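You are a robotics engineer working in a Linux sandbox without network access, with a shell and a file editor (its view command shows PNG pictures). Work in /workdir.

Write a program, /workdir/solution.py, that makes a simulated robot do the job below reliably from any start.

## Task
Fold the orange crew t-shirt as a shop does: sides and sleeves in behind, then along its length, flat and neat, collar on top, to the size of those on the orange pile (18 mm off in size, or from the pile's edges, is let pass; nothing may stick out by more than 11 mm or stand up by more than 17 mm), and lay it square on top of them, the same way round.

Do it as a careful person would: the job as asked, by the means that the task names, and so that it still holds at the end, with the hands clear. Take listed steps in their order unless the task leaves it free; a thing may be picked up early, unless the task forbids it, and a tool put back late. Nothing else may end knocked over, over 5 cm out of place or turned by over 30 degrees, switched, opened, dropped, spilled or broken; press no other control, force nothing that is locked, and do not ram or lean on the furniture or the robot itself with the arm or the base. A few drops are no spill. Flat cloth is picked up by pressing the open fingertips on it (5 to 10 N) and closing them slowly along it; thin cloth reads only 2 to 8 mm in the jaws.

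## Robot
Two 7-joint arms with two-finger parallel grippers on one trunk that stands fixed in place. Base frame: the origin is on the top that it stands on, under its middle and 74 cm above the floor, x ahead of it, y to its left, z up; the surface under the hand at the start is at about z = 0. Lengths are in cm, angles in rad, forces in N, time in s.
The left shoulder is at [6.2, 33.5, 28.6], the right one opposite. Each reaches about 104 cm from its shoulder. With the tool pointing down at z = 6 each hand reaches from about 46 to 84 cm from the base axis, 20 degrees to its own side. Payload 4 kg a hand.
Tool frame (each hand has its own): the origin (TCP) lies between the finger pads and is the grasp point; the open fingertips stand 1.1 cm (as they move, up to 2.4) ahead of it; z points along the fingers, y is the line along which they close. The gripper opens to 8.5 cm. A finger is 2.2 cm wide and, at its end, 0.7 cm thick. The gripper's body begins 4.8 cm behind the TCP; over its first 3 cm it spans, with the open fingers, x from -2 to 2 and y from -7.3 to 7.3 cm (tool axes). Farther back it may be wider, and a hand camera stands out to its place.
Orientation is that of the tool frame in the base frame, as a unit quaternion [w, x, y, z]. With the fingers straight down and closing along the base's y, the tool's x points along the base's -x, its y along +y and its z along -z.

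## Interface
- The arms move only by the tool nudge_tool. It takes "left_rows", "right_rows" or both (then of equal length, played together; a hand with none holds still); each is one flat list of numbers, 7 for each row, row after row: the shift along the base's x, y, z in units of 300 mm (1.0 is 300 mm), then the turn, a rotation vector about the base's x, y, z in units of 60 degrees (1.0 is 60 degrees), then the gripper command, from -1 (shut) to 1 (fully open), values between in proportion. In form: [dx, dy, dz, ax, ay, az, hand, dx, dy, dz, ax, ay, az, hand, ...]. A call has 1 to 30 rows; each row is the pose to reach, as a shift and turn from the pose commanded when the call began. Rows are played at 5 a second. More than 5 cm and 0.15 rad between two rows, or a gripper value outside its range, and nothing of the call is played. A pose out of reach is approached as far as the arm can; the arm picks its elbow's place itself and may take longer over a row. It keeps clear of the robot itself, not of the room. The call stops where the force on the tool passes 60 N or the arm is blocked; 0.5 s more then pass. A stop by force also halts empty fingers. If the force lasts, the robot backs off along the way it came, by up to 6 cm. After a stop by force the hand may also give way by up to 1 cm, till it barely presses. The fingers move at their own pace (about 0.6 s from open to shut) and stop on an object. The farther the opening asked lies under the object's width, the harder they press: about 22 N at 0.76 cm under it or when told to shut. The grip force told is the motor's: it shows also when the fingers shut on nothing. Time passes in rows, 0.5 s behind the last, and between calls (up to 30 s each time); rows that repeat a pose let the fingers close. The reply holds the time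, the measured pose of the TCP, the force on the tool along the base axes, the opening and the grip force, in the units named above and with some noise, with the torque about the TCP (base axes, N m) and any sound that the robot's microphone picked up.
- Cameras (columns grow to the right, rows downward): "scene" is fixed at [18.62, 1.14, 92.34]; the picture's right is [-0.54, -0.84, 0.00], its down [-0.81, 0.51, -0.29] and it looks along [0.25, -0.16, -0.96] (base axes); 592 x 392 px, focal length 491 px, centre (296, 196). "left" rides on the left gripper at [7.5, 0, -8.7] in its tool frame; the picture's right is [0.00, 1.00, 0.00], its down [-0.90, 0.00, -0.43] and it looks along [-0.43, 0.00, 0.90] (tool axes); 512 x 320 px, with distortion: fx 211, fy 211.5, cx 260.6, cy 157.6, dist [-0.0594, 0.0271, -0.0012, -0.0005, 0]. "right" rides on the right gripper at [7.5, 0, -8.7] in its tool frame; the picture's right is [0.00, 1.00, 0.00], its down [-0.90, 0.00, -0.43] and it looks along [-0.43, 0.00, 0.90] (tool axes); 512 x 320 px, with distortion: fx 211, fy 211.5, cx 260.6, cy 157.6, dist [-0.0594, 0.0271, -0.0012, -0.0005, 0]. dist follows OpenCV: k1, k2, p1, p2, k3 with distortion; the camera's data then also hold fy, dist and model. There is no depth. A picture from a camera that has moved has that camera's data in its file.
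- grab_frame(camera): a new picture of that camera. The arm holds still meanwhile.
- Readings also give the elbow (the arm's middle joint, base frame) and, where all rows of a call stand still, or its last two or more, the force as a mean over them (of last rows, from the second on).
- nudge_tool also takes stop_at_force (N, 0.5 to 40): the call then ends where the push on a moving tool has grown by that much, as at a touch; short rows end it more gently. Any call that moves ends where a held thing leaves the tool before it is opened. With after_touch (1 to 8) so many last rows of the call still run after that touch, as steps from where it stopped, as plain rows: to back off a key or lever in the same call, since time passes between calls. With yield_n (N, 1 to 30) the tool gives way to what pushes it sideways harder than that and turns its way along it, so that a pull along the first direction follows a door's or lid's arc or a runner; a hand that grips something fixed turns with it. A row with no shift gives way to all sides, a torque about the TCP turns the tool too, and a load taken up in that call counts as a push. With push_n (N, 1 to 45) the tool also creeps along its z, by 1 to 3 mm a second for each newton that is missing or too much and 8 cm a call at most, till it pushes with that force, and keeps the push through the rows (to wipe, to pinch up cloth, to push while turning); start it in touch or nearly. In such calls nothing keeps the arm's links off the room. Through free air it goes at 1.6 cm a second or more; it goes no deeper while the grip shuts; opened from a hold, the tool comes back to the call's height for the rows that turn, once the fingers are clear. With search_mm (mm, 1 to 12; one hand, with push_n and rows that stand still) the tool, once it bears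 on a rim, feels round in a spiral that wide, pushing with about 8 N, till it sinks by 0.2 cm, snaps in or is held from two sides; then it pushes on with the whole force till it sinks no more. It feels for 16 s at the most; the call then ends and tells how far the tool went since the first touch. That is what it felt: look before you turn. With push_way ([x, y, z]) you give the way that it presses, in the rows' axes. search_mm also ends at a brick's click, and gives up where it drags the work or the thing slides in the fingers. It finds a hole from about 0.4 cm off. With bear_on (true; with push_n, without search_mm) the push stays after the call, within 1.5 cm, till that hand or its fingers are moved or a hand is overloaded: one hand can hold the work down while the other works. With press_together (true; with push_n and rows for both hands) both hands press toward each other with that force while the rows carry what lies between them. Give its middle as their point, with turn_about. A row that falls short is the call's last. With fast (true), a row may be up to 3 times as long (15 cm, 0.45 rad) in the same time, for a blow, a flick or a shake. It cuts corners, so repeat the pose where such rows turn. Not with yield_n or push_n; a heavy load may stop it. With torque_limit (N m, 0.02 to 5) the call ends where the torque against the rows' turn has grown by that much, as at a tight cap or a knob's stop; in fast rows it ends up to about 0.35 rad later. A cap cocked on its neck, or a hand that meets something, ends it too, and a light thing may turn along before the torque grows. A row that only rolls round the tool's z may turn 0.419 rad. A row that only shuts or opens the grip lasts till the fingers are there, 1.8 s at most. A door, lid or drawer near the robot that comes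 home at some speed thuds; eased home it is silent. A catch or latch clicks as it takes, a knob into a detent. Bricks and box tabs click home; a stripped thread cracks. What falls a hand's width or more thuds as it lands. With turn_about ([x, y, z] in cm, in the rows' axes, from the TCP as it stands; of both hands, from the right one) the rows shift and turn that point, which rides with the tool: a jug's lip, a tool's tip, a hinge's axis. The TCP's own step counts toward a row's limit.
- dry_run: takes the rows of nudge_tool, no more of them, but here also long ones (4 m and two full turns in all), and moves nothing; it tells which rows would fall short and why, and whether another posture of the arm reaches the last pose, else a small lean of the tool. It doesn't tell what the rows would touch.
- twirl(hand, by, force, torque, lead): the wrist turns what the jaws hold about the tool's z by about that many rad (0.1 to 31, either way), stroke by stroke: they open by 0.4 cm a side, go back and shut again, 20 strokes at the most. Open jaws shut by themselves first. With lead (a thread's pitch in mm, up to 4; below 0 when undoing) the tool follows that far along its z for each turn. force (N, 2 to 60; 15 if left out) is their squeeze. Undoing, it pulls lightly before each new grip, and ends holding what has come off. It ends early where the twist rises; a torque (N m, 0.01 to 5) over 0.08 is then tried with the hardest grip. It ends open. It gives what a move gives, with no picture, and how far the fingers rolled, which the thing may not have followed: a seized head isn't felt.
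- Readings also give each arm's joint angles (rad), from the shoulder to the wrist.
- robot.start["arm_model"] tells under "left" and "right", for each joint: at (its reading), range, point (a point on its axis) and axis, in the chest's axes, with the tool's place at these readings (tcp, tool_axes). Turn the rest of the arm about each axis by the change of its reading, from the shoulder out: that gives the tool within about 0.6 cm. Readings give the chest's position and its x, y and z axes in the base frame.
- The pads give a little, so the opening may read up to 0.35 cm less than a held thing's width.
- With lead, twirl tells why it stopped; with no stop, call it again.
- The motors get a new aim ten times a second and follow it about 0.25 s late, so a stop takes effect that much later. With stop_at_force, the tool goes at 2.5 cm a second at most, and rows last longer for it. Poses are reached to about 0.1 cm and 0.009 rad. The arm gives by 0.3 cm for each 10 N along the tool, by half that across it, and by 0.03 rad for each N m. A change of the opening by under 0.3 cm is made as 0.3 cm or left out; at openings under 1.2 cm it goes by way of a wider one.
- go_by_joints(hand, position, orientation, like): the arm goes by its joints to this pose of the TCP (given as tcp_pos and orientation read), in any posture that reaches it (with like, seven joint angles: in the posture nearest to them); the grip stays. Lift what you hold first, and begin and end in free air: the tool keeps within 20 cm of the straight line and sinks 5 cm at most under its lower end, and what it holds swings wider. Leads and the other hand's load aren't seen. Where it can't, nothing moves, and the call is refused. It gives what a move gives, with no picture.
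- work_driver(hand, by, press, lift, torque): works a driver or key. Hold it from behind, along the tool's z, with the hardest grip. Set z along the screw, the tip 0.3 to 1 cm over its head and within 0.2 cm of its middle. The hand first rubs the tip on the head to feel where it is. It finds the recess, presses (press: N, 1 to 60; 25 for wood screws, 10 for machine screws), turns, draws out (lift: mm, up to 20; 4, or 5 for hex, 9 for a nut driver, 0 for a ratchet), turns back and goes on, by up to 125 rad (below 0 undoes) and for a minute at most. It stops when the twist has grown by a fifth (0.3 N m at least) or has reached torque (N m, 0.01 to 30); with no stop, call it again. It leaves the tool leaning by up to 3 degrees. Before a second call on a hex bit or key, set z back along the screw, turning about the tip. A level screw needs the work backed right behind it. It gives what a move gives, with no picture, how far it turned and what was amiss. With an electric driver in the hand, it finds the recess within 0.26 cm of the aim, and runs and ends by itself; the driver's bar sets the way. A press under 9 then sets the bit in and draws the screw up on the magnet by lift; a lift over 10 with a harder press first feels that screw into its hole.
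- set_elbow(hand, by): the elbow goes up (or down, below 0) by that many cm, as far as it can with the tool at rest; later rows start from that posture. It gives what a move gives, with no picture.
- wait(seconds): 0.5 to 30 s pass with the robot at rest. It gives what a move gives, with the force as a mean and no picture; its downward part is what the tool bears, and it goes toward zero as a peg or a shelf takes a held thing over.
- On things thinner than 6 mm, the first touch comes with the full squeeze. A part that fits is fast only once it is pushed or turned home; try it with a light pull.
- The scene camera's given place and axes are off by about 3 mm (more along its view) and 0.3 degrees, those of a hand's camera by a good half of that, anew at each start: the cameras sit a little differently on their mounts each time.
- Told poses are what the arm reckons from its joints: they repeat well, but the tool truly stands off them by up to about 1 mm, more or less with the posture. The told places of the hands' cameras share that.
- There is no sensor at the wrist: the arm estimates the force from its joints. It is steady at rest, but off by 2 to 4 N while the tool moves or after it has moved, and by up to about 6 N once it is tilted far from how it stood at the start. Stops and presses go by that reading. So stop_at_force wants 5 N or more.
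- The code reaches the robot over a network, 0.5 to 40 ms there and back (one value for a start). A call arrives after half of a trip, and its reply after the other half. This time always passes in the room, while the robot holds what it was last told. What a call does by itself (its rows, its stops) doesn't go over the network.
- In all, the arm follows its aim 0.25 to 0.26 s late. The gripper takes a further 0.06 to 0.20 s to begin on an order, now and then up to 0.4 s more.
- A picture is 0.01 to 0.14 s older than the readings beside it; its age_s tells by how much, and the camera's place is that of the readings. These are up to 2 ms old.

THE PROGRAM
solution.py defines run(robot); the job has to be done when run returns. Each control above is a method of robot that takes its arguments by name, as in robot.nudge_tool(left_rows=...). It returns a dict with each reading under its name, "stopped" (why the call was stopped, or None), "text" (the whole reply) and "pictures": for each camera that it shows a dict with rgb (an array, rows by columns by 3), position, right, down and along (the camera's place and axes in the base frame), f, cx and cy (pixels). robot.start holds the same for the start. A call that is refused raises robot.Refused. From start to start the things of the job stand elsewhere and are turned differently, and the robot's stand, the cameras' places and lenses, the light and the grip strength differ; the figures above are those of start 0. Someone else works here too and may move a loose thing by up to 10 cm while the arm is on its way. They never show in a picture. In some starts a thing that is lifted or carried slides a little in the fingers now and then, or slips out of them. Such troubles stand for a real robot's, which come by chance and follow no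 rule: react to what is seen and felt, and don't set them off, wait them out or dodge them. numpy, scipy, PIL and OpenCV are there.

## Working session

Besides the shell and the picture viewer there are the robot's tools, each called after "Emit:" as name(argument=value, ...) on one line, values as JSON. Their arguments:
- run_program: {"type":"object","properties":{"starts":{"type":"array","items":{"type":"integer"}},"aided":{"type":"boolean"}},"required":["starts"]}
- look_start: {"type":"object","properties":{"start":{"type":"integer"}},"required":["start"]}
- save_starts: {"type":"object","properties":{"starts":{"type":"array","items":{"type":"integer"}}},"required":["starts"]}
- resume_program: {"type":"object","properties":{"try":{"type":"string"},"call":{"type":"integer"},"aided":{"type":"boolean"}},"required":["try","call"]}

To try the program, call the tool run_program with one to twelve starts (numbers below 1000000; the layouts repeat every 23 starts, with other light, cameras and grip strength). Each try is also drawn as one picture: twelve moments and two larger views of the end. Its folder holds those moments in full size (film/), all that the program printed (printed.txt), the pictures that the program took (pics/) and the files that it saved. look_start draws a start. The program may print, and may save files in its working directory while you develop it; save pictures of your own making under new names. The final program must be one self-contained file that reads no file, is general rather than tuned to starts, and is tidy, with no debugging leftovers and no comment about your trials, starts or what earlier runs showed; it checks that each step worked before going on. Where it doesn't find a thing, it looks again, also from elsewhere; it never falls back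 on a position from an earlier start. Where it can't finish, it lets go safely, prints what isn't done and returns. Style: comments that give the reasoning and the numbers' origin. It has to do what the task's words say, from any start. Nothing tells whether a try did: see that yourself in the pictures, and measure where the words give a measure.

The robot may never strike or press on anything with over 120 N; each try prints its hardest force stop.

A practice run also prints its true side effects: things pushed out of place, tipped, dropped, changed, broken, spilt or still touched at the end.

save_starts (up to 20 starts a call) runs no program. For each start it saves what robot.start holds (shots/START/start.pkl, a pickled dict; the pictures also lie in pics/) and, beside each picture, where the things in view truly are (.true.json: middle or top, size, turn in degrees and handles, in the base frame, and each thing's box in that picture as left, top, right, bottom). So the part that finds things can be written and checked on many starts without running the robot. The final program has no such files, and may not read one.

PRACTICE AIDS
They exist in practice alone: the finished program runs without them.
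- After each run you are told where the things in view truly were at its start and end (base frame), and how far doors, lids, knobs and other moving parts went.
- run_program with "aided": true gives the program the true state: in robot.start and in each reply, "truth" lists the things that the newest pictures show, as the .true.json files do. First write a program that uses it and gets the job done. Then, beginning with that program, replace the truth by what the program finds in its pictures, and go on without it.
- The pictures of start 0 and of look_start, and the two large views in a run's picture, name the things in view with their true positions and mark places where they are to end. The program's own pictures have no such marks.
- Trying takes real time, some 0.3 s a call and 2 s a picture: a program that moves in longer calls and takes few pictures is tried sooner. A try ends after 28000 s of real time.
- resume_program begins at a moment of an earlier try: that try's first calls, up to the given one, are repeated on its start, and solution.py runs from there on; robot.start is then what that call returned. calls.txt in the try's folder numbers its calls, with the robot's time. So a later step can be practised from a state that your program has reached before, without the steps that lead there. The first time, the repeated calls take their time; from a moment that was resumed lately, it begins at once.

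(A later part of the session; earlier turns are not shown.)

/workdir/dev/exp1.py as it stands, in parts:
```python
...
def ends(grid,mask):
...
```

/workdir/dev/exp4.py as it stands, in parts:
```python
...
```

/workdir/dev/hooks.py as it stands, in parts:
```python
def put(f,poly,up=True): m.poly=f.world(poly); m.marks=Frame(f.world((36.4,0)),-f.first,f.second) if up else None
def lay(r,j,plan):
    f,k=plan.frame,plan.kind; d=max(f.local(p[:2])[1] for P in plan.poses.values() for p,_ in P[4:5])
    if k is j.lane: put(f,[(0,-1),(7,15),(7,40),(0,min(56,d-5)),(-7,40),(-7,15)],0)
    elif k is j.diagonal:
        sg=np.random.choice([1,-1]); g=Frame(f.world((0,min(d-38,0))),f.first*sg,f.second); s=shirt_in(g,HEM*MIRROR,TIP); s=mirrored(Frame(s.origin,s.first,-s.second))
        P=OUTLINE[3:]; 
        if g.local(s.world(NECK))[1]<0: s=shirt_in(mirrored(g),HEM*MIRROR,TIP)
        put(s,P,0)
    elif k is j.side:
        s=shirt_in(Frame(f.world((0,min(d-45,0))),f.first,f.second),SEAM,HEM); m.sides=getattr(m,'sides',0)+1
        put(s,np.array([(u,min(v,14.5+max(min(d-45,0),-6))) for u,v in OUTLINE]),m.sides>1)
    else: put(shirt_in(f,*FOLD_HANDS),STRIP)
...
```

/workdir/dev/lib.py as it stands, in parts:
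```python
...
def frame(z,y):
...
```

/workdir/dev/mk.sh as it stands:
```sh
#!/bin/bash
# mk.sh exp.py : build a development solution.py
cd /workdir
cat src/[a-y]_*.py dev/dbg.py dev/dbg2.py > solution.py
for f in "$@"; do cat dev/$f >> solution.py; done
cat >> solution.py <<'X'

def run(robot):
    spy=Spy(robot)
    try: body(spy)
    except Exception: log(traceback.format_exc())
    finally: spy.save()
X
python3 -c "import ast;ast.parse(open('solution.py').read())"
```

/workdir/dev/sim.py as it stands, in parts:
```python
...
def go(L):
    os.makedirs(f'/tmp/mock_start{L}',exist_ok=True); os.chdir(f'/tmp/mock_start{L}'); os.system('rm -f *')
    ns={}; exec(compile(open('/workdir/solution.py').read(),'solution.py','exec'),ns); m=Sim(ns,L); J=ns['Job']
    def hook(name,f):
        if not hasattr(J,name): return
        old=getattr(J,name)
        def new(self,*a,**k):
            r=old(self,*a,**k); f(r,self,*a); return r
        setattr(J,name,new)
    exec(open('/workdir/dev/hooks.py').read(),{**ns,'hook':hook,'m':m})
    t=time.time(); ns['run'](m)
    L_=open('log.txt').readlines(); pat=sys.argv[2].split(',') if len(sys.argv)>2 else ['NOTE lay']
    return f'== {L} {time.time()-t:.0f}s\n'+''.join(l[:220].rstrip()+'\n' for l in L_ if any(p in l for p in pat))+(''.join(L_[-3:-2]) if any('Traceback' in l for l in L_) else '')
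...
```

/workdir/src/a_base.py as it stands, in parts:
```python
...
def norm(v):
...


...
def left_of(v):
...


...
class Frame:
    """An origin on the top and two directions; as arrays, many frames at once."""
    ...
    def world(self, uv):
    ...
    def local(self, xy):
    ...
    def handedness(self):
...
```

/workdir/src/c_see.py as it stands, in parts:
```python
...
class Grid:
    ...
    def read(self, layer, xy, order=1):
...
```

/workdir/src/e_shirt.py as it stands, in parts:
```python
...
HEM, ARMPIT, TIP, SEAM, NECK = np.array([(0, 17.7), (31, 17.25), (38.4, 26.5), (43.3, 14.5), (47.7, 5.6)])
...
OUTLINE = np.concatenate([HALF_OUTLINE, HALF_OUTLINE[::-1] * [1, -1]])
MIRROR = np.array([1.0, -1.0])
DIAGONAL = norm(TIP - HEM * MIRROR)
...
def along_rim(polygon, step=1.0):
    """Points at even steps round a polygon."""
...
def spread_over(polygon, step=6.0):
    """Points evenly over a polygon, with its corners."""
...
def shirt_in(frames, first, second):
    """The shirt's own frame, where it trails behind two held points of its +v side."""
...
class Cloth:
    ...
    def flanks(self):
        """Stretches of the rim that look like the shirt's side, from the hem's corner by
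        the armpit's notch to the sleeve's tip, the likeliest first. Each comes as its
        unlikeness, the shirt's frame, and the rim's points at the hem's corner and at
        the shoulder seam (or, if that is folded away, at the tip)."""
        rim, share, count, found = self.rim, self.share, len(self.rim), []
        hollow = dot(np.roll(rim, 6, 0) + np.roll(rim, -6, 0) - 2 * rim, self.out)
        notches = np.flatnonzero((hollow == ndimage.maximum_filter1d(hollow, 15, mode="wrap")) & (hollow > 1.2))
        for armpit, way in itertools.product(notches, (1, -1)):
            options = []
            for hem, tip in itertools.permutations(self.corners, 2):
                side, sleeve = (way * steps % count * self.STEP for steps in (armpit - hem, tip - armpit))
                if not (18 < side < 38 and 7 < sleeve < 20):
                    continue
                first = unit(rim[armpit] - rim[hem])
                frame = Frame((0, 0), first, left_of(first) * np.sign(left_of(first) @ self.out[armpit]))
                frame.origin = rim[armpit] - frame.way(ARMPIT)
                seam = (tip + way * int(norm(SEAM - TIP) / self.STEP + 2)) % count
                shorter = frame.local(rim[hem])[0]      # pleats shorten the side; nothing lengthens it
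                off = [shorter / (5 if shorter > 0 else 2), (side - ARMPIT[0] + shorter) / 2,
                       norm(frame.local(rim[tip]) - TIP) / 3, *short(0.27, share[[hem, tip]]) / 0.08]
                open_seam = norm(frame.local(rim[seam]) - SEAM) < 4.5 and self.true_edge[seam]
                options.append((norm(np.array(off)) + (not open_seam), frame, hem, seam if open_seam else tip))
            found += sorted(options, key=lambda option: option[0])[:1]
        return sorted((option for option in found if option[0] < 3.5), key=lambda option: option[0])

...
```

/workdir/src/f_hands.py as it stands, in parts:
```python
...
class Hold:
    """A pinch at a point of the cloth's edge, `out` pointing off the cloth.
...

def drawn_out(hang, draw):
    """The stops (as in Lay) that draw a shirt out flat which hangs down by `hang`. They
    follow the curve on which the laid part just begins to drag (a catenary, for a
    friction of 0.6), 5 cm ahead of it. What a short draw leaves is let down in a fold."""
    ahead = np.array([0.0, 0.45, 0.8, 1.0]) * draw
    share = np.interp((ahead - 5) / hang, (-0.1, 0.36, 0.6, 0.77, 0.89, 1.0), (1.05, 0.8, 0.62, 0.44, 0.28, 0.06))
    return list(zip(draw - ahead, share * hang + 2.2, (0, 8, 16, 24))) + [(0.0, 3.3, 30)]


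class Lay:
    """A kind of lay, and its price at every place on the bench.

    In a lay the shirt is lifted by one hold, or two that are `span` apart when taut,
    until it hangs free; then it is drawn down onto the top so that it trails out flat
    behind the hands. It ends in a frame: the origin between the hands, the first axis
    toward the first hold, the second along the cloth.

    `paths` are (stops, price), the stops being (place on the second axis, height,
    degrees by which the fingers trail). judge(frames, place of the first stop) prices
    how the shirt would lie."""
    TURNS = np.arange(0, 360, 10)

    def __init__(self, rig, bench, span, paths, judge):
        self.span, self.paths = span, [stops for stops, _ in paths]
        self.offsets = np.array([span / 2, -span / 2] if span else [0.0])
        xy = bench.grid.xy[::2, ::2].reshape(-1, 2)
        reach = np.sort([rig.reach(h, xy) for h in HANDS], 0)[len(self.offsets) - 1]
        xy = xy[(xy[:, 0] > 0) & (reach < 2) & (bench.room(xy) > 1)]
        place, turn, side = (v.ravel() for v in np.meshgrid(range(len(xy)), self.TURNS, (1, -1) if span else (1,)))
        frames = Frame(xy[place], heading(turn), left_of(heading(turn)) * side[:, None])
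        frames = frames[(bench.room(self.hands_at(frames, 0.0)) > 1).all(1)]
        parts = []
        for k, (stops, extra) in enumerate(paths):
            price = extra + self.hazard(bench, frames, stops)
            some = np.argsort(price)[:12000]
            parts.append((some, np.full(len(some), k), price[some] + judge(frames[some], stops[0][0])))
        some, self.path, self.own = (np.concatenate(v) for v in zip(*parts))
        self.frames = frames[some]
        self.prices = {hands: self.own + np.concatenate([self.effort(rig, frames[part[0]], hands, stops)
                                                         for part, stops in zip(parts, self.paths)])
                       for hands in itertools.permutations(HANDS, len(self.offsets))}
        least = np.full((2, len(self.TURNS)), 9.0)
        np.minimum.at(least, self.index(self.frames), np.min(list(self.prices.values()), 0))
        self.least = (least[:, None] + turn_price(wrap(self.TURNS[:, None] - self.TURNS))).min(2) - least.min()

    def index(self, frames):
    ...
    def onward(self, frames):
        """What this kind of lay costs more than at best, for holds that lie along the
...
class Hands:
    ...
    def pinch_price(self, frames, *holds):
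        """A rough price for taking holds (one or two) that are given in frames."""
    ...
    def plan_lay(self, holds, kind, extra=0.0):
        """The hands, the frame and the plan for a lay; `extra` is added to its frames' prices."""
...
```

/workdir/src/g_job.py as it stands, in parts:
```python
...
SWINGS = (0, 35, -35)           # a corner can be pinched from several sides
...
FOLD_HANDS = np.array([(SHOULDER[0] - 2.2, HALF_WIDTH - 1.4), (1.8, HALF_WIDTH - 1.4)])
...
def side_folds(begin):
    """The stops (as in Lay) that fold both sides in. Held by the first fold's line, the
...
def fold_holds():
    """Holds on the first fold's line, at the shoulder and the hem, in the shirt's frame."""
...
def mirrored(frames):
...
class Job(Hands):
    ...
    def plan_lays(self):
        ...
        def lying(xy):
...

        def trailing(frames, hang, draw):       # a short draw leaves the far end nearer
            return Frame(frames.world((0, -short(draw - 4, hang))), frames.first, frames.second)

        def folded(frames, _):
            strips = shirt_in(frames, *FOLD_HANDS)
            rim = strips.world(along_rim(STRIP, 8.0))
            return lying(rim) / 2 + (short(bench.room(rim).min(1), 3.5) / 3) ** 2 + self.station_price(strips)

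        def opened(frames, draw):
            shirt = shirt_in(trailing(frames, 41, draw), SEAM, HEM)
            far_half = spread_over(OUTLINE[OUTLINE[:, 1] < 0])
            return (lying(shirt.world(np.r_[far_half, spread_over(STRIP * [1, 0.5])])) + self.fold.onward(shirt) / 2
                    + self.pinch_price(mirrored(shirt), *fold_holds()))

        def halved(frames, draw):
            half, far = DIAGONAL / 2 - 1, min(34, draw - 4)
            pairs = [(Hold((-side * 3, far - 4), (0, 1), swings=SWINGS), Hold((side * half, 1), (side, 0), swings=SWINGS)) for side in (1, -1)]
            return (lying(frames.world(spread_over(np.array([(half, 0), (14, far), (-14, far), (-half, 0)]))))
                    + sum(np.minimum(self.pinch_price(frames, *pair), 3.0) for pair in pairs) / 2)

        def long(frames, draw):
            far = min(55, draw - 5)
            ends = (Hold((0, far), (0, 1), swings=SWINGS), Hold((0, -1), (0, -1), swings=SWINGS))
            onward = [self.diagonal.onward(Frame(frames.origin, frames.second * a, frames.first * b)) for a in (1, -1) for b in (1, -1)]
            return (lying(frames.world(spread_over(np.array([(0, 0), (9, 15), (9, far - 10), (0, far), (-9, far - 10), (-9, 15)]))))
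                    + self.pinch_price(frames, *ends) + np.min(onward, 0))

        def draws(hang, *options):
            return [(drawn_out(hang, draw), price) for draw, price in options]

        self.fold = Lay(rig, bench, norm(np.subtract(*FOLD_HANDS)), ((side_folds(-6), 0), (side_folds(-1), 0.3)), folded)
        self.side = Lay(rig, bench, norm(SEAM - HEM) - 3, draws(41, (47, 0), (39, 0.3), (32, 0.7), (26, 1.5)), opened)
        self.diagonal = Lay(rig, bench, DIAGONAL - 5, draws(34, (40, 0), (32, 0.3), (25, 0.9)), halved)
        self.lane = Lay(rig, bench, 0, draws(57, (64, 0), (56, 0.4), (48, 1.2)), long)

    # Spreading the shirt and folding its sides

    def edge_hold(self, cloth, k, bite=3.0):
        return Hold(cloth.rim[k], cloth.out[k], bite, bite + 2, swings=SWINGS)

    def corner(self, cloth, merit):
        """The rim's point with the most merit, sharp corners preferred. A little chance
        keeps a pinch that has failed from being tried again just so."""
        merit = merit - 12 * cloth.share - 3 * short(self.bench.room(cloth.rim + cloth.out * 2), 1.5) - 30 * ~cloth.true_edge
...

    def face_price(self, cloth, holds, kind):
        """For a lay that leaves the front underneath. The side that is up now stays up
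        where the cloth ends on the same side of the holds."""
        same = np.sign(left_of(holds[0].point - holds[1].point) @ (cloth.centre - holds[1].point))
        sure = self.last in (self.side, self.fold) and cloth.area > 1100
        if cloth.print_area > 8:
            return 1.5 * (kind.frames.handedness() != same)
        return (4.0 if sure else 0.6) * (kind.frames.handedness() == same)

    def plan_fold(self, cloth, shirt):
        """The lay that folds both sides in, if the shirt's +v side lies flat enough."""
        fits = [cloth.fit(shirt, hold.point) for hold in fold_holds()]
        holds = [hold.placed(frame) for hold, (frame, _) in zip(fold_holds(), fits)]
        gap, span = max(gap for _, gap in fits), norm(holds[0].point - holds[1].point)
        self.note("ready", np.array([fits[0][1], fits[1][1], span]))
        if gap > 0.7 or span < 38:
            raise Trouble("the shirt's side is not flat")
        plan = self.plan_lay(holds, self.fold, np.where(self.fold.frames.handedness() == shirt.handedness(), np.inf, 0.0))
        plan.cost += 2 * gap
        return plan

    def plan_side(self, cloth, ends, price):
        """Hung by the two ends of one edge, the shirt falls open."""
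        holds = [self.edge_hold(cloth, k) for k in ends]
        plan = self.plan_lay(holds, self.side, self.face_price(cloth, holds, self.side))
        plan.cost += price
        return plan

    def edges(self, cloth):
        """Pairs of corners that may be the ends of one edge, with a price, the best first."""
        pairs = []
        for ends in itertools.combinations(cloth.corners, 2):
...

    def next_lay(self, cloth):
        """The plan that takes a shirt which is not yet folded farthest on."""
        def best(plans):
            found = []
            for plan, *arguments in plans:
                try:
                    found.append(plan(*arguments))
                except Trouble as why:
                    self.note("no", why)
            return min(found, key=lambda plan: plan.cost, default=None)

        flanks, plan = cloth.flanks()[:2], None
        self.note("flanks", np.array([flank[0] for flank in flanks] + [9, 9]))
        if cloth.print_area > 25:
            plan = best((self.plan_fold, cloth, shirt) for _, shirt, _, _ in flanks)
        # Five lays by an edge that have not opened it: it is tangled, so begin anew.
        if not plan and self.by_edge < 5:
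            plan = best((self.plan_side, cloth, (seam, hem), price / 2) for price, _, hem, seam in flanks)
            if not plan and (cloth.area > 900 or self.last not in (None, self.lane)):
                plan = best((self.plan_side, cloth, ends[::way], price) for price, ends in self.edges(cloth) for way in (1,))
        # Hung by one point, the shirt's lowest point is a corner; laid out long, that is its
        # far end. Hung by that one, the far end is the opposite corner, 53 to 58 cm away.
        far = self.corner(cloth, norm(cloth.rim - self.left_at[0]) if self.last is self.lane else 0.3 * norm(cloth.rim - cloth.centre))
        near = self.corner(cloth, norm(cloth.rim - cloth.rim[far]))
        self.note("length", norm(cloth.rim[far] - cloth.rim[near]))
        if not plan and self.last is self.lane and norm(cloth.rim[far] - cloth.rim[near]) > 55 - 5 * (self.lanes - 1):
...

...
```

View /workdir/dev/v.png

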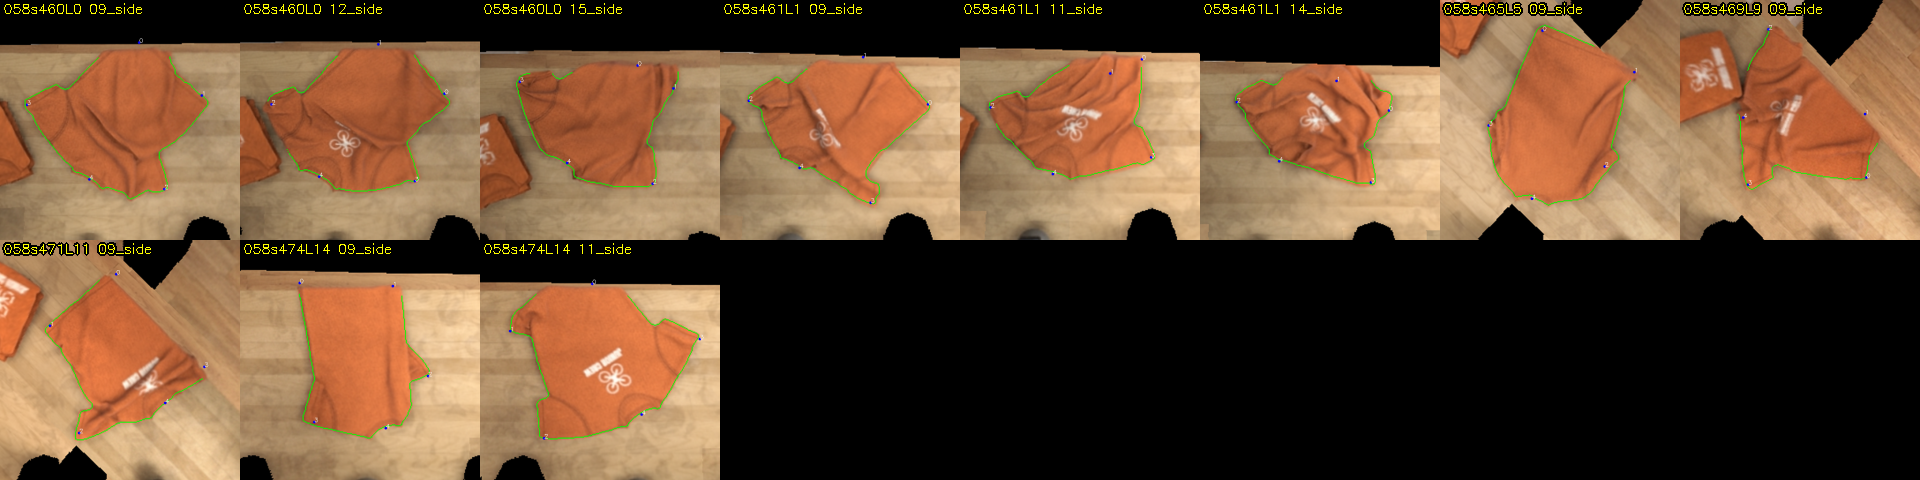

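```bash
cd /workdir && export OMP_NUM_THREADS=1 && cp -r src old/src_060 && python3 - <<'X'
import re
def sub(p,a,b):
    s=open(p).read(); assert a in s,(p,a); open(p,'w').write(s.replace(a,b))
def between(p,a,z,b):
    s=open(p).read(); i=s.index(a); j=s.index(z,i); open(p,'w').write(s[:i]+b+s[j:])
between('src/f_hands.py','def drawn_out','class Lay:','''def drawn_out(hang, draw):
    """The stops (as in Lay) that draw out a shirt which hangs down by `hang`. Its far end
    stays where it touches if the hands sink no faster than they go on. What a short
    draw leaves is let down in a fold at the end."""
    top = hang + 4
    low = max(top - draw, 4.5)
    return [(draw * (1 - f), top + (low - top) * f, 24 * f) for f in (0.0, 0.3, 0.65, 1.0)] + [(0.0, 3.3, 30)]


def doubled_under(hang, draw):
    """The stops that lay only the nearest `draw` cm flat; the rest goes under it."""
    return [(draw - 15, hang + 4, 0), (draw, draw, 0), (draw - 4, draw - 2, 0), (0.4 * draw, 0.5 * draw, 14), (0.0, 3.3, 28)]


''')
between('src/e_shirt.py','        unlikeness, the shirt','        rim, share, count','''        unlikeness, the shirt's frame, and the rim's points at the tip and the hem's corner."""
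''')
sub('src/e_shirt.py','''                seam = (tip + way * int(norm(SEAM - TIP) / self.STEP + 2)) % count
''','')
sub('src/e_shirt.py','''                open_seam = norm(frame.local(rim[seam]) - SEAM) < 4.5 and self.true_edge[seam]
                options.append((norm(np.array(off)) + (not open_seam), frame, hem, seam if open_seam else tip))
''','''                options.append((norm(np.array(off)), frame, (tip, hem)))
''')
g='src/g_job.py'
between(g,'        def trailing(frames','        def folded','')
between(g,'        def opened(frames','        def halved','''        def opened(frames, stops):
            shirt, far = shirt_in(frames, TIP - (0, 2.5), HEM - (-2, 2)), stops[1][0]
            return (lying(frames.world(spread_over(np.array([(21, 0), (29, far), (-17, far), (-21, 0)]))))
                    + self.pinch_price(shirt, *fold_holds()) + self.fold.onward(mirrored(shirt)) / 2)

''')
sub(g,"""        def halved(frames, draw):
            half, far = DIAGONAL / 2 - 1, min(34, draw - 4)""","""        def halved(frames, stops):
            half, far = DIAGONAL / 2 - 1, min(33, stops[0][0] - 2)""")
sub(g,"Hold((-side * 3, far - 4), (0, 1), swings=SWINGS)","Hold((side * 9, far), (0, 1), swings=SWINGS)")
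sub(g,"""        def long(frames, draw):
            far = min(55, draw - 5)""","""        def long(frames, stops):
            far = min(55, stops[0][0] - 2)""")
between(g,'        def draws(hang','    # Spreading the shirt','''        def draws(path, hang, *options):
            return [(path(hang, draw), price) for draw, price in options]

        self.fold = Lay(rig, bench, norm(np.subtract(*FOLD_HANDS)), ((side_folds(-6), 0), (side_folds(-1), 0.3)), folded)
        self.side = Lay(rig, bench, norm(TIP - HEM) - 4, draws(doubled_under, 50, (33, 0), (28, 0.3), (24, 1.0)), opened)
        self.diagonal = Lay(rig, bench, DIAGONAL - 5, draws(drawn_out, 34, (40, 0), (34, 0.3), (29, 0.8), (24, 1.6)), halved)
        self.lane = Lay(rig, bench, 0, draws(drawn_out, 57, (64, 0), (57, 0.4), (50, 1.2)), long)

''')
sub('src/f_hands.py','judge(frames[some], stops[0][0])','judge(frames[some], stops)')
sub('src/f_hands.py','judge(frames, place of the first stop) prices','judge(frames, stops) prices')
between(g,'    def face_price','    def plan_fold','')
between(g,'    def plan_side','    def next_lay','''    def plan_side(self, cloth, ends, price):
        """Hung by a sleeve's tip and the hem's corner, the shirt falls open. The face that
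        is up now stays up where the cloth ends on the same side of the holds."""
        holds = [self.edge_hold(cloth, k) for k in ends]
        same = self.side.frames.handedness() == np.sign(left_of(holds[0].point - holds[1].point) @ (cloth.centre - holds[1].point))
        plan = self.plan_lay(holds, self.side, (same != (cloth.print_area > 8)) * (np.inf if self.last is self.side else 4.0))
        plan.cost += price
        return plan

''')
sub(g,"""        if cloth.print_area > 25:
            plan = best((self.plan_fold, cloth, shirt) for _, shirt, _, _ in flanks)
        # Five lays by an edge that have not opened it: it is tangled, so begin anew.
        if not plan and self.by_edge < 5:
            plan = best((self.plan_side, cloth, (seam, hem), price / 2) for price, _, hem, seam in flanks)
            if not plan and (cloth.area > 900 or self.last not in (None, self.lane)):
                plan = best((self.plan_side, cloth, ends[::way], price) for price, ends in self.edges(cloth) for way in (1,))
""","""        if cloth.print_area > 15:
            plan = best((self.plan_fold, cloth, shirt) for _, shirt, _ in flanks)
        # Four lays by its side that have not opened it: it is tangled, so begin anew.
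        if not plan and self.by_edge < 4:
            plan = best((self.plan_side, cloth, ends, price) for price, _, ends in flanks)
""")
sub('dev/hooks.py',"""        s=shirt_in(Frame(f.world((0,min(d-45,0))),f.first,f.second),SEAM,HEM); m.sides=getattr(m,'sides',0)+1
        put(s,np.array([(u,min(v,14.5+max(min(d-45,0),-6))) for u,v in OUTLINE]),m.sides>1)""","""        s=shirt_in(f,TIP-(0,2.5),HEM-(-2,2)); m.sides=getattr(m,'sides',0)+1
        put(s,np.array([(u,max(v,-7)) for u,v in OUTLINE]),m.sides>1)""")
X
dev/mk.sh exp4.py; time timeout 570 python3 dev/sim.py 9,3,6,4,8,21,0,13 'NOTE lay,NOTE no,NOTE st,NOTE tuck,NOTE slide,NOTE ready,Trouble,SEE pack' | cut -c1-150
```

```text
== 9 54s
NOTE stations 17 [2.7, 5.9, 9.5] cpu 33
NOTE lay ('left',) [24.0, -12.0] -10 -100 64.0 0.06 0.04 0.03 cpu 38
NOTE lay ('left',) [24.0, -12.0] -10 -100 64.0 0.18 0.08 0.03 cpu 39
NOTE lay ('left', 'right') [26.0, 34.0] 60 150 40.0 1.94 1.55 1.27 cpu 41
NOTE lay ('left',) [24.0, -12.0] -10 -100 64.0 0.45 0.17 0.03 cpu 42
NOTE lay ('left',) [24.0, -12.0] -10 -100 64.0 0.18 0.08 0.03 cpu 43
NOTE lay ('left', 'right') [26.0, 34.0] 60 150 40.0 1.94 1.55 1.27 cpu 44
NOTE lay ('left', 'right') [28.0, 16.0] 50 140 13 2.18 1.65 1.27 cpu 46
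NOTE no the arms do not reach cpu 47
NOTE lay ('left',) [24.0, -12.0] -10 -100 64.0 0.57 0.21 0.03 cpu 49
NOTE lay ('left',) [24.0, -12.0] -10 -100 64.0 0.18 0.08 0.03 cpu 49
NOTE lay ('left', 'right') [26.0, 34.0] 60 150 40.0 1.94 1.55 1.27 cpu 51
NOTE lay ('left',) [24.0, -12.0] -10 -100 64.0 0.45 0.17 0.03 cpu 52
NOTE lay ('left',) [24.0, -12.0] -10 -100 64.0 0.18 0.08 0.03 cpu 53
== 3 49s
NOTE stations 24 [0.8, 1.7, 2.2] cpu 31
NOTE lay ('right',) [42.0, -44.0] 20 -70 64.0 0.22 0.19 0.11 cpu 37
NOTE lay ('left', 'right') [46.0, -16.0] 90 0 29.0 1.37 1.33 1.16 cpu 38
NOTE lay ('right',) [42.0, -44.0] 20 -70 64.0 0.21 0.19 0.11 cpu 39
NOTE lay ('left', 'right') [46.0, -16.0] 90 0 29.0 1.37 1.33 1.16 cpu 40
NOTE lay ('left',) [30.0, -46.0] 0 -90 64.0 0.3 0.28 0.13 cpu 41
NOTE lay ('left', 'right') [46.0, -16.0] 90 0 29.0 1.45 1.36 1.16 cpu 42
NOTE lay ('right',) [42.0, -44.0] 20 -70 64.0 0.21 0.19 0.11 cpu 43
NOTE lay ('left', 'right') [46.0, -16.0] 90 0 29.0 1.37 1.33 1.16 cpu 44
NOTE lay ('right',) [42.0, -44.0] 20 -70 64.0 0.21 0.19 0.11 cpu 45
NOTE lay ('left', 'right') [46.0, -16.0] 90 0 29.0 1.37 1.33 1.16 cpu 46
NOTE lay ('left',) [30.0, -46.0] 0 -90 64.0 0.3 0.28 0.13 cpu 47
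NOTE lay ('left', 'right') [46.0, -16.0] 90 0 29.0 1.45 1.36 1.16 cpu 48
== 6 48s
NOTE stations 10 [1.7, 3.7] cpu 74
NOTE lay ('right',) [40.0, -54.0] 20 -70 64.0 0.17 0.15 0.12 cpu 80
NOTE lay ('right',) [40.0, -54.0] 20 -70 64.0 0.18 0.15 0.12 cpu 81
NOTE lay ('left', 'right') [46.0, -20.0] 90 0 29.0 1.56 1.49 1.46 cpu 82
NOTE lay ('left',) [22.0, -54.0] -10 -100 64.0 0.6 0.48 0.13 cpu 84
NOTE lay ('left', 'right') [46.0, -20.0] 90 0 29.0 1.67 1.52 1.46 cpu 85
NOTE lay ('right',) [40.0, -54.0] 20 -70 64.0 0.23 0.17 0.12 cpu 86
NOTE lay ('right',) [40.0, -54.0] 20 -70 64.0 0.18 0.15 0.12 cpu 87
NOTE lay ('left', 'right') [46.0, -20.0] 90 0 29.0 1.56 1.49 1.46 cpu 88
NOTE lay ('left',) [22.0, -54.0] -10 -100 64.0 0.6 0.48 0.13 cpu 90
NOTE lay ('left', 'right') [46.0, -20.0] 90 0 29.0 1.67 1.52 1.46 cpu 92
NOTE lay ('left',) [22.0, -54.0] -10 -100 64.0 0.6 0.48 0.13 cpu 94
NOTE lay ('left', 'right') [46.0, -20.0] 90 0 29.0 1.67 1.52 1.46 cpu 95
== 4 56s
NOTE stations 26 [3.0, 4.5, 5.6, 8.0] cpu 82
NOTE lay ('left',) [26.0, -20.0] 0 -90 64.0 0.23 0.2 0.19 cpu 88
NOTE lay ('left', 'right') [50.0, 2.0] 50 -40 29.0 3.5 2.68 2.17 cpu 90
NOTE lay ('left',) [26.0, -20.0] 0 -90 64.0 0.58 0.32 0.19 cpu 91
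NOTE lay ('left', 'right') [50.0, 2.0] 50 -40 29.0 3.5 2.68 2.17 cpu 94
NOTE lay ('left',) [26.0, -20.0] 0 -90 64.0 0.32 0.22 0.19 cpu 95
NOTE lay ('left', 'right') [50.0, 2.0] 50 -40 29.0 3.5 2.68 2.17 cpu 97
NOTE lay ('left',) [26.0, -20.0] 0 -90 64.0 0.32 0.22 0.19 cpu 98
NOTE lay ('left', 'right') [50.0, 2.0] 50 -40 29.0 3.5 2.68 2.17 cpu 101
NOTE lay ('left',) [26.0, -20.0] 0 -90 64.0 0.32 0.22 0.19 cpu 102
NOTE lay ('left', 'right') [50.0, 2.0] 50 -40 29.0 3.5 2.68 2.17 cpu 104
NOTE lay ('left',) [26.0, -20.0] 0 -90 64.0 0.58 0.32 0.19 cpu 106
NOTE lay ('left', 'right') [50.0, 2.0] 50 -40 29.0 3.5 2.68 2.17 cpu 108
== 8 61s
NOTE stations 15 [2.1, 2.9] cpu 133
NOTE lay ('left',) [28.0, -32.0] 0 -90 64.0 0.19 0.17 0.15 cpu 139
NOTE lay ('left', 'right') [36.0, -14.0] 90 0 24.0 4.83 4.49 3.31 cpu 141
NOTE lay ('left',) [28.0, -32.0] 0 -90 64.0 0.19 0.16 0.15 cpu 142
NOTE lay ('left', 'right') [36.0, -14.0] 90 0 24.0 4.83 4.49 3.31 cpu 144
NOTE lay ('left',) [28.0, -32.0] 0 -90 64.0 0.2 0.16 0.15 cpu 145
NOTE lay ('left', 'right') [36.0, -14.0] 90 0 24.0 4.83 4.49 3.31 cpu 147
NOTE lay ('left',) [28.0, -32.0] 0 -90 64.0 0.19 0.16 0.15 cpu 148
NOTE lay ('left', 'right') [36.0, -14.0] 90 0 24.0 4.83 4.49 3.31 cpu 150
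NOTE lay ('left',) [28.0, -32.0] 0 -90 64.0 0.2 0.16 0.15 cpu 151
NOTE lay ('left', 'right') [36.0, -14.0] 90 0 24.0 4.83 4.49 3.31 cpu 153
NOTE lay ('left',) [28.0, -32.0] 0 -90 64.0 0.19 0.16 0.15 cpu 154
NOTE lay ('left', 'right') [36.0, -14.0] 90 0 24.0 4.83 4.49 3.31 cpu 156
== 21 57s
NOTE stations 17 [4.9, 8.3, 11.4] cpu 134
NOTE lay ('left',) [24.0, -22.0] 0 -90 64.0 0.37 0.34 0.33 cpu 140
NOTE lay ('left', 'right') [30.0, 30.0] 50 140 40.0 4.65 2.8 1.9 cpu 142
NOTE lay ('right', 'left') [56.0, 14.0] -110 -20 18 3.42 2.91 1.78 cpu 146
NOTE lay ('left',) [24.0, -14.0] 0 -90 64.0 1.53 0.8 0.44 cpu 148
NOTE lay ('left', 'right') [30.0, 30.0] 50 140 40.0 4.35 2.54 1.9 cpu 151
NOTE lay ('left',) [24.0, -22.0] 0 -90 64.0 0.55 0.4 0.33 cpu 152
NOTE lay ('left', 'right') [30.0, 30.0] 50 140 40.0 4.65 2.8 1.9 cpu 154
NOTE lay ('right', 'left') [56.0, 14.0] -110 -20 18 3.42 2.91 1.78 cpu 157
NOTE lay ('left',) [24.0, -22.0] 0 -90 64.0 0.43 0.34 0.33 cpu 158
NOTE lay ('left', 'right') [30.0, 30.0] 50 140 40.0 4.65 2.8 1.9 cpu 161
NOTE lay ('left',) [24.0, -22.0] 0 -90 64.0 0.54 0.4 0.33 cpu 162
NOTE lay ('left', 'right') [30.0, 30.0] 50 140 40.0 4.65 2.8 1.9 cpu 165
== 0 56s
NOTE stations 47 [0.5, 1.3, 1.6, 1.8, 2.3, 2.9] cpu 192
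NOTE lay ('right',) [42.0, 12.0] 170 80 64.0 0.08 0.05 0.04 cpu 199
NOTE lay ('right', 'left') [56.0, -12.0] -90 0 34.0 0.59 0.51 0.46 cpu 200
NOTE lay ('left',) [34.0, -44.0] -10 -100 64.0 0.22 0.2 0.04 cpu 201
NOTE lay ('right',) [52.0, 18.0] 160 70 64.0 0.09 0.07 0.06 cpu 202
NOTE lay ('right', 'left') [56.0, -12.0] -90 0 34.0 0.61 0.52 0.46 cpu 203
NOTE lay ('left',) [34.0, -44.0] -10 -100 64.0 0.22 0.2 0.04 cpu 205
NOTE lay ('right',) [52.0, 18.0] 160 70 64.0 0.09 0.07 0.06 cpu 206
NOTE lay ('right', 'left') [56.0, -12.0] -90 0 34.0 0.61 0.52 0.46 cpu 207
NOTE lay ('left',) [34.0, -44.0] -10 -100 64.0 0.22 0.2 0.04 cpu 208
NOTE lay ('right',) [52.0, 18.0] 160 70 64.0 0.09 0.07 0.06 cpu 209
NOTE lay ('right', 'left') [56.0, -12.0] -90 0 34.0 0.61 0.52 0.46 cpu 210
Trouble the arms do not reach the holds
== 13 63s
NOTE stations 43 [1.2, 1.9, 2.5, 2.9, 3.4, 4.5] cpu 203
NOTE lay ('left',) [24.0, -12.0] -10 -100 64.0 0.06 0.04 0.03 cpu 209
NOTE lay ('left',) [24.0, -12.0] -10 -100 64.0 0.12 0.06 0.03 cpu 210
NOTE lay ('left', 'right') [26.0, 34.0] 70 160 40.0 0.97 0.69 0.57 cpu 212
NOTE lay ('right', 'left') [30.0, 28.0] -110 160 18 1.8 1.1 0.54 cpu 216
NOTE no the arms do not reach cpu 217
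NOTE lay ('left',) [24.0, -12.0] -10 -100 64.0 0.06 0.04 0.03 cpu 217
NOTE lay ('left',) [24.0, -12.0] -10 -100 64.0 0.12 0.06 0.03 cpu 218
NOTE lay ('left', 'right') [26.0, 34.0] 70 160 40.0 0.97 0.69 0.57 cpu 219
NOTE lay ('left', 'right') [28.0, 20.0] 50 140 13 0.83 0.62 0.44 cpu 222
NOTE no the arms do not reach cpu 223
NOTE lay ('left',) [24.0, -12.0] -10 -100 64.0 0.08 0.05 0.03 cpu 223
NOTE lay ('left',) [24.0, -12.0] -10 -100 64.0 0.12 0.06 0.03 cpu 224
NOTE lay ('left', 'right') [26.0, 34.0] 70 160 40.0 0.97 0.69 0.57 cpu 225
NOTE lay ('left', 'right') [28.0, 20.0] 50 140 13 0.83 0.62 0.44 cpu 228solution.py:1748: RuntimeWarning: invalid value encountered in multiply
  plan = self.plan_lay(holds, self.side, (same != (cloth.print_area > 8)) * (np.inf if self.last is self.side else 4.0))
solution.py:1748: RuntimeWarning: invalid value encountered in multiply
  plan = self.plan_lay(holds, self.side, (same != (cloth.print_area > 8)) * (np.inf if self.last is self.side else 4.0))

real	3m50.669s
user	7m17.347s
sys	0m2.688s
```

```bash
cd /workdir && export OMP_NUM_THREADS=1 && cat > dev/ed.py <<'X'
def sub(p,a,b):
    p='/workdir/'+p; s=open(p).read(); assert s.count(a)==1,(p,a,s.count(a)); open(p,'w').write(s.replace(a,b))
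def between(p,a,z,b):
    p='/workdir/'+p; s=open(p).read(); i=s.index(a); j=s.index(z,i) if z else len(s); open(p,'w').write(s[:i]+b+s[j:])
A,B,C,D,E,F,G=('src/'+n+'.py' for n in('a_base','b_rig','c_see','d_bench','e_shirt','f_hands','g_job'))
X
python3 - <<'X'
import sys; sys.path.insert(0,'dev'); from ed import *
sub(G,"(same != (cloth.print_area > 8)) * (np.inf if self.last is self.side else 4.0))","np.where(same == (cloth.print_area > 8), 0.0, 20.0 if self.last is self.side else 4.0))")
between('dev/hooks.py',"        sg=np.random","    elif k is j.side","""        g=Frame(f.origin,f.first*np.random.choice([1,-1]),-f.second); s=shirt_in(g,HEM*MIRROR,TIP)
        uv=f.local(s.world(along_rim(OUTLINE[3:]))); uv[:,1]=np.maximum(uv[:,1]+min(d-36,0),np.minimum(uv[:,1],3*(1-abs(uv[:,0])/32)+1)); put(f,uv,0)
""")
X
dev/mk.sh exp4.py; time timeout 570 python3 dev/sim.py 9,3,6,4,8,21,0,13 'NOTE lay,NOTE no,NOTE st,NOTE tuck,NOTE slide,NOTE ready,Trouble,SEE pack' | cut -c1-150
```

```text
== 9 58s
NOTE stations 17 [2.7, 5.9, 9.5] cpu 38
NOTE lay ('left',) [24.0, -12.0] -10 -100 64.0 0.06 0.04 0.03 cpu 44
NOTE lay ('left',) [24.0, -12.0] -10 -100 64.0 0.18 0.08 0.03 cpu 45
NOTE lay ('left', 'right') [26.0, 34.0] 60 150 40.0 1.94 1.55 1.27 cpu 46
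NOTE lay ('left', 'right') [28.0, 16.0] 50 140 13 2.31 1.62 1.27 cpu 48
NOTE lay ('left', 'right') [42.0, 0.0] 50 -40 13 1.89 1.44 1.22 cpu 49
NOTE lay ('left',) [24.0, -12.0] -10 -100 64.0 0.16 0.08 0.03 cpu 50
NOTE lay ('left',) [24.0, -12.0] -10 -100 64.0 0.18 0.08 0.03 cpu 51
NOTE lay ('left', 'right') [26.0, 34.0] 60 150 40.0 1.94 1.55 1.27 cpu 53
NOTE lay ('left',) [24.0, -12.0] -10 -100 64.0 0.36 0.14 0.03 cpu 54
NOTE lay ('left',) [24.0, -12.0] -10 -100 64.0 0.18 0.08 0.03 cpu 55
NOTE lay ('left', 'right') [26.0, 34.0] 60 150 40.0 1.94 1.55 1.27 cpu 56
NOTE lay ('left',) [24.0, -12.0] -10 -100 64.0 0.36 0.14 0.03 cpu 57
== 3 60s
NOTE stations 24 [0.8, 1.7, 2.2] cpu 35
NOTE lay ('right',) [42.0, -44.0] 20 -70 64.0 0.22 0.19 0.11 cpu 42
NOTE lay ('left', 'right') [46.0, -16.0] 90 0 29.0 1.37 1.33 1.16 cpu 43
NOTE lay ('left', 'right') [44.0, -6.0] 100 10 13 1.33 0.69 0.31 cpu 46
NOTE lay ('right',) [36.0, 8.0] 180 90 64.0 0.31 0.25 0.21 cpu 47
NOTE lay ('right', 'left') [46.0, -16.0] -90 0 29.0 1.38 1.33 1.16 cpu 48
NOTE lay ('left', 'right') [44.0, -6.0] 100 10 13 1.33 0.69 0.31 cpu 50
NOTE lay ('right',) [36.0, 8.0] 180 90 64.0 0.31 0.25 0.21 cpu 52
NOTE lay ('right', 'left') [46.0, -16.0] -90 0 29.0 1.38 1.33 1.16 cpu 53
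NOTE lay ('left', 'right') [44.0, -6.0] 100 10 13 1.33 0.69 0.31 cpu 55
NOTE lay ('right',) [36.0, 8.0] 180 90 64.0 0.31 0.25 0.21 cpu 57
NOTE lay ('right', 'left') [46.0, -16.0] -90 0 29.0 1.38 1.33 1.16 cpu 58
NOTE lay ('right', 'left') [46.0, -4.0] -90 0 13 0.81 0.75 0.61 cpu 59
== 6 54s
NOTE stations 10 [1.7, 3.7] cpu 84
NOTE lay ('right',) [40.0, -54.0] 20 -70 64.0 0.17 0.15 0.12 cpu 90
NOTE lay ('right',) [40.0, -54.0] 20 -70 64.0 0.18 0.15 0.12 cpu 91
NOTE lay ('left', 'right') [46.0, -20.0] 90 0 29.0 1.56 1.49 1.46 cpu 92
NOTE lay ('left', 'right') [44.0, -14.0] 100 10 13 2.19 1.03 0.31 cpu 96
NOTE lay ('right',) [40.0, -54.0] 20 -70 64.0 0.31 0.19 0.12 cpu 97
NOTE lay ('right',) [40.0, -54.0] 20 -70 64.0 0.18 0.15 0.12 cpu 98
NOTE lay ('left', 'right') [46.0, -20.0] 90 0 29.0 1.56 1.49 1.46 cpu 99
NOTE lay ('left', 'right') [44.0, -14.0] 100 10 13 2.19 1.03 0.31 cpu 103
NOTE lay ('right',) [40.0, -54.0] 20 -70 64.0 0.31 0.19 0.12 cpu 105
NOTE lay ('right',) [40.0, -54.0] 20 -70 64.0 0.18 0.15 0.12 cpu 106
NOTE lay ('left', 'right') [46.0, -20.0] 90 0 29.0 1.56 1.49 1.46 cpu 107
NOTE lay ('left', 'right') [44.0, -14.0] 100 10 13 2.19 1.03 0.31 cpu 111
== 4 52s
NOTE stations 26 [3.0, 4.5, 5.6, 8.0] cpu 89
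NOTE lay ('left',) [26.0, -20.0] 0 -90 64.0 0.23 0.2 0.19 cpu 95
NOTE lay ('left', 'right') [50.0, 2.0] 50 -40 29.0 3.5 2.68 2.17 cpu 97
NOTE lay ('left', 'right') [44.0, -6.0] 50 -40 13 1.76 1.65 1.48 cpu 98
NOTE lay ('left',) [18.0, -8.0] -10 -100 64.0 0.41 0.33 0.32 cpu 99
NOTE lay ('left',) [26.0, -20.0] 0 -90 64.0 0.37 0.25 0.19 cpu 100
NOTE lay ('left', 'right') [50.0, 2.0] 50 -40 29.0 3.5 2.68 2.17 cpu 103
NOTE lay ('left', 'right') [44.0, -6.0] 50 -40 13 1.76 1.65 1.48 cpu 104
NOTE lay ('left',) [18.0, -8.0] -10 -100 64.0 0.41 0.33 0.32 cpu 105
NOTE lay ('left',) [26.0, -20.0] 0 -90 64.0 0.37 0.25 0.19 cpu 106
NOTE lay ('left', 'right') [50.0, 2.0] 50 -40 29.0 3.5 2.68 2.17 cpu 109
NOTE lay ('left', 'right') [44.0, -6.0] 50 -40 13 1.76 1.65 1.48 cpu 110
NOTE lay ('left',) [18.0, -8.0] -10 -100 64.0 0.41 0.33 0.32 cpu 111
== 8 63s
NOTE stations 15 [2.1, 2.9] cpu 149
NOTE lay ('left',) [28.0, -32.0] 0 -90 64.0 0.19 0.17 0.15 cpu 155
NOTE lay ('left', 'right') [36.0, -14.0] 90 0 24.0 4.83 4.49 3.31 cpu 156
NOTE lay ('left', 'right') [36.0, 0.0] 90 0 9 4.4 2.97 2.23 cpu 159
NOTE lay ('right', 'left') [36.0, 0.0] -90 0 9 3.86 2.42 1.68 cpu 161
NOTE lay ('left',) [28.0, -24.0] 0 -90 64.0 0.63 0.54 0.16 cpu 162
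NOTE lay ('left', 'right') [8.0, 46.0] 130 -140 29.0 4.78 4.49 4.05 cpu 164
NOTE no the arms do not reach the holds cpu 165
NOTE lay ('left',) [28.0, -24.0] 0 -90 64.0 0.21 0.18 0.16 cpu 165
NOTE lay ('left', 'right') [8.0, 46.0] 130 -140 29.0 4.78 4.49 4.05 cpu 166
NOTE no the arms do not reach the holds cpu 167
NOTE lay ('left',) [28.0, -24.0] 0 -90 64.0 0.21 0.18 0.16 cpu 167
NOTE lay ('left', 'right') [8.0, 46.0] 130 -140 29.0 4.78 4.49 4.05 cpu 169
NOTE lay ('left', 'right') [18.0, 28.0] 90 180 9 3.51 3.2 2.44 cpu 171
NOTE lay ('left', 'right') [36.0, 0.0] 90 0 9 2.59 2.36 2.23 cpu 172
NOTE lay ('right',) [28.0, 32.0] 180 90 64.0 0.66 0.63 0.19 cpu 173
== 21 56s
NOTE stations 17 [4.9, 8.3, 11.4] cpu 137
NOTE lay ('left',) [24.0, -22.0] 0 -90 64.0 0.37 0.34 0.33 cpu 142
NOTE lay ('left', 'right') [30.0, 30.0] 50 140 40.0 4.65 2.8 1.9 cpu 145
NOTE lay ('left',) [24.0, -22.0] 0 -90 64.0 0.57 0.41 0.33 cpu 146
NOTE lay ('left', 'right') [30.0, 30.0] 50 140 40.0 4.65 2.8 1.9 cpu 148
NOTE lay ('left',) [24.0, -22.0] 0 -90 64.0 0.57 0.41 0.33 cpu 149
NOTE lay ('left', 'right') [30.0, 30.0] 50 140 40.0 4.65 2.8 1.9 cpu 152
NOTE lay ('right', 'left') [56.0, 14.0] -110 -20 18 3.39 2.9 1.78 cpu 155
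NOTE lay ('left',) [24.0, -14.0] 0 -90 64.0 1.53 0.8 0.44 cpu 157
NOTE lay ('left', 'right') [30.0, 30.0] 50 140 40.0 4.35 2.54 1.9 cpu 160
NOTE lay ('left',) [24.0, -22.0] 0 -90 64.0 0.57 0.41 0.33 cpu 161
NOTE lay ('left', 'right') [30.0, 30.0] 50 140 40.0 4.65 2.8 1.9 cpu 163
NOTE lay ('right', 'left') [56.0, 14.0] -110 -20 18 3.39 2.9 1.78 cpu 166
== 0 50s
NOTE stations 47 [0.5, 1.3, 1.6, 1.8, 2.3, 2.9] cpu 200
NOTE lay ('right',) [42.0, 12.0] 170 80 64.0 0.08 0.05 0.04 cpu 207
NOTE lay ('right', 'left') [56.0, -12.0] -90 0 34.0 0.59 0.51 0.46 cpu 208
NOTE lay ('right', 'left') [52.0, -10.0] -100 -10 18 0.14 0.1 0.01 cpu 209
NOTE lay ('right', 'left') [34.0, 4.0] -160 110 18 1.03 0.74 0.24 cpu 212
NOTE lay ('right', 'left') [52.0, -10.0] -100 -10 18 0.23 0.17 0.01 cpu 213
NOTE ready [0.1, 0.1, 44.6] cpu 214
NOTE lay ('right', 'left') [44.0, -32.0] -110 -20 -6 0.81 0.75 0.53 cpu 214
NOTE stay 0.84 0.5 cpu 216
NOTE tuck ['right', 'left'] [43.4, -8.1] -110 0.84 cpu 216
SEE packet area 518 print 73 unseen 0.0 centre [45.7 -2. ]
== 13 58s
NOTE stations 43 [1.2, 1.9, 2.5, 2.9, 3.4, 4.5] cpu 209
NOTE lay ('left',) [24.0, -12.0] -10 -100 64.0 0.06 0.04 0.03 cpu 215
NOTE lay ('left',) [24.0, -12.0] -10 -100 64.0 0.12 0.06 0.03 cpu 216
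NOTE lay ('left', 'right') [26.0, 34.0] 70 160 40.0 0.97 0.69 0.57 cpu 217
NOTE lay ('right', 'left') [30.0, 28.0] -110 160 18 1.83 1.12 0.54 cpu 221
NOTE lay ('right', 'left') [48.0, 18.0] -100 -10 18 0.21 0.14 0.12 cpu 222
NOTE lay ('left',) [24.0, -12.0] -10 -100 64.0 0.11 0.06 0.03 cpu 223
NOTE lay ('left',) [24.0, -12.0] -10 -100 64.0 0.12 0.06 0.03 cpu 224
NOTE lay ('left', 'right') [26.0, 34.0] 70 160 40.0 0.97 0.69 0.57 cpu 225
NOTE lay ('left', 'right') [28.0, 20.0] 50 140 13 0.83 0.62 0.44 cpu 228
NOTE lay ('left', 'right') [48.0, 18.0] 80 -10 18 0.39 0.22 0.15 cpu 229
NOTE lay ('left',) [24.0, -12.0] -10 -100 64.0 0.07 0.05 0.03 cpu 231
NOTE lay ('left',) [24.0, -12.0] -10 -100 64.0 0.12 0.06 0.03 cpu 232
real	3m54.218s
user	7m25.906s
sys	0m2.870s
```

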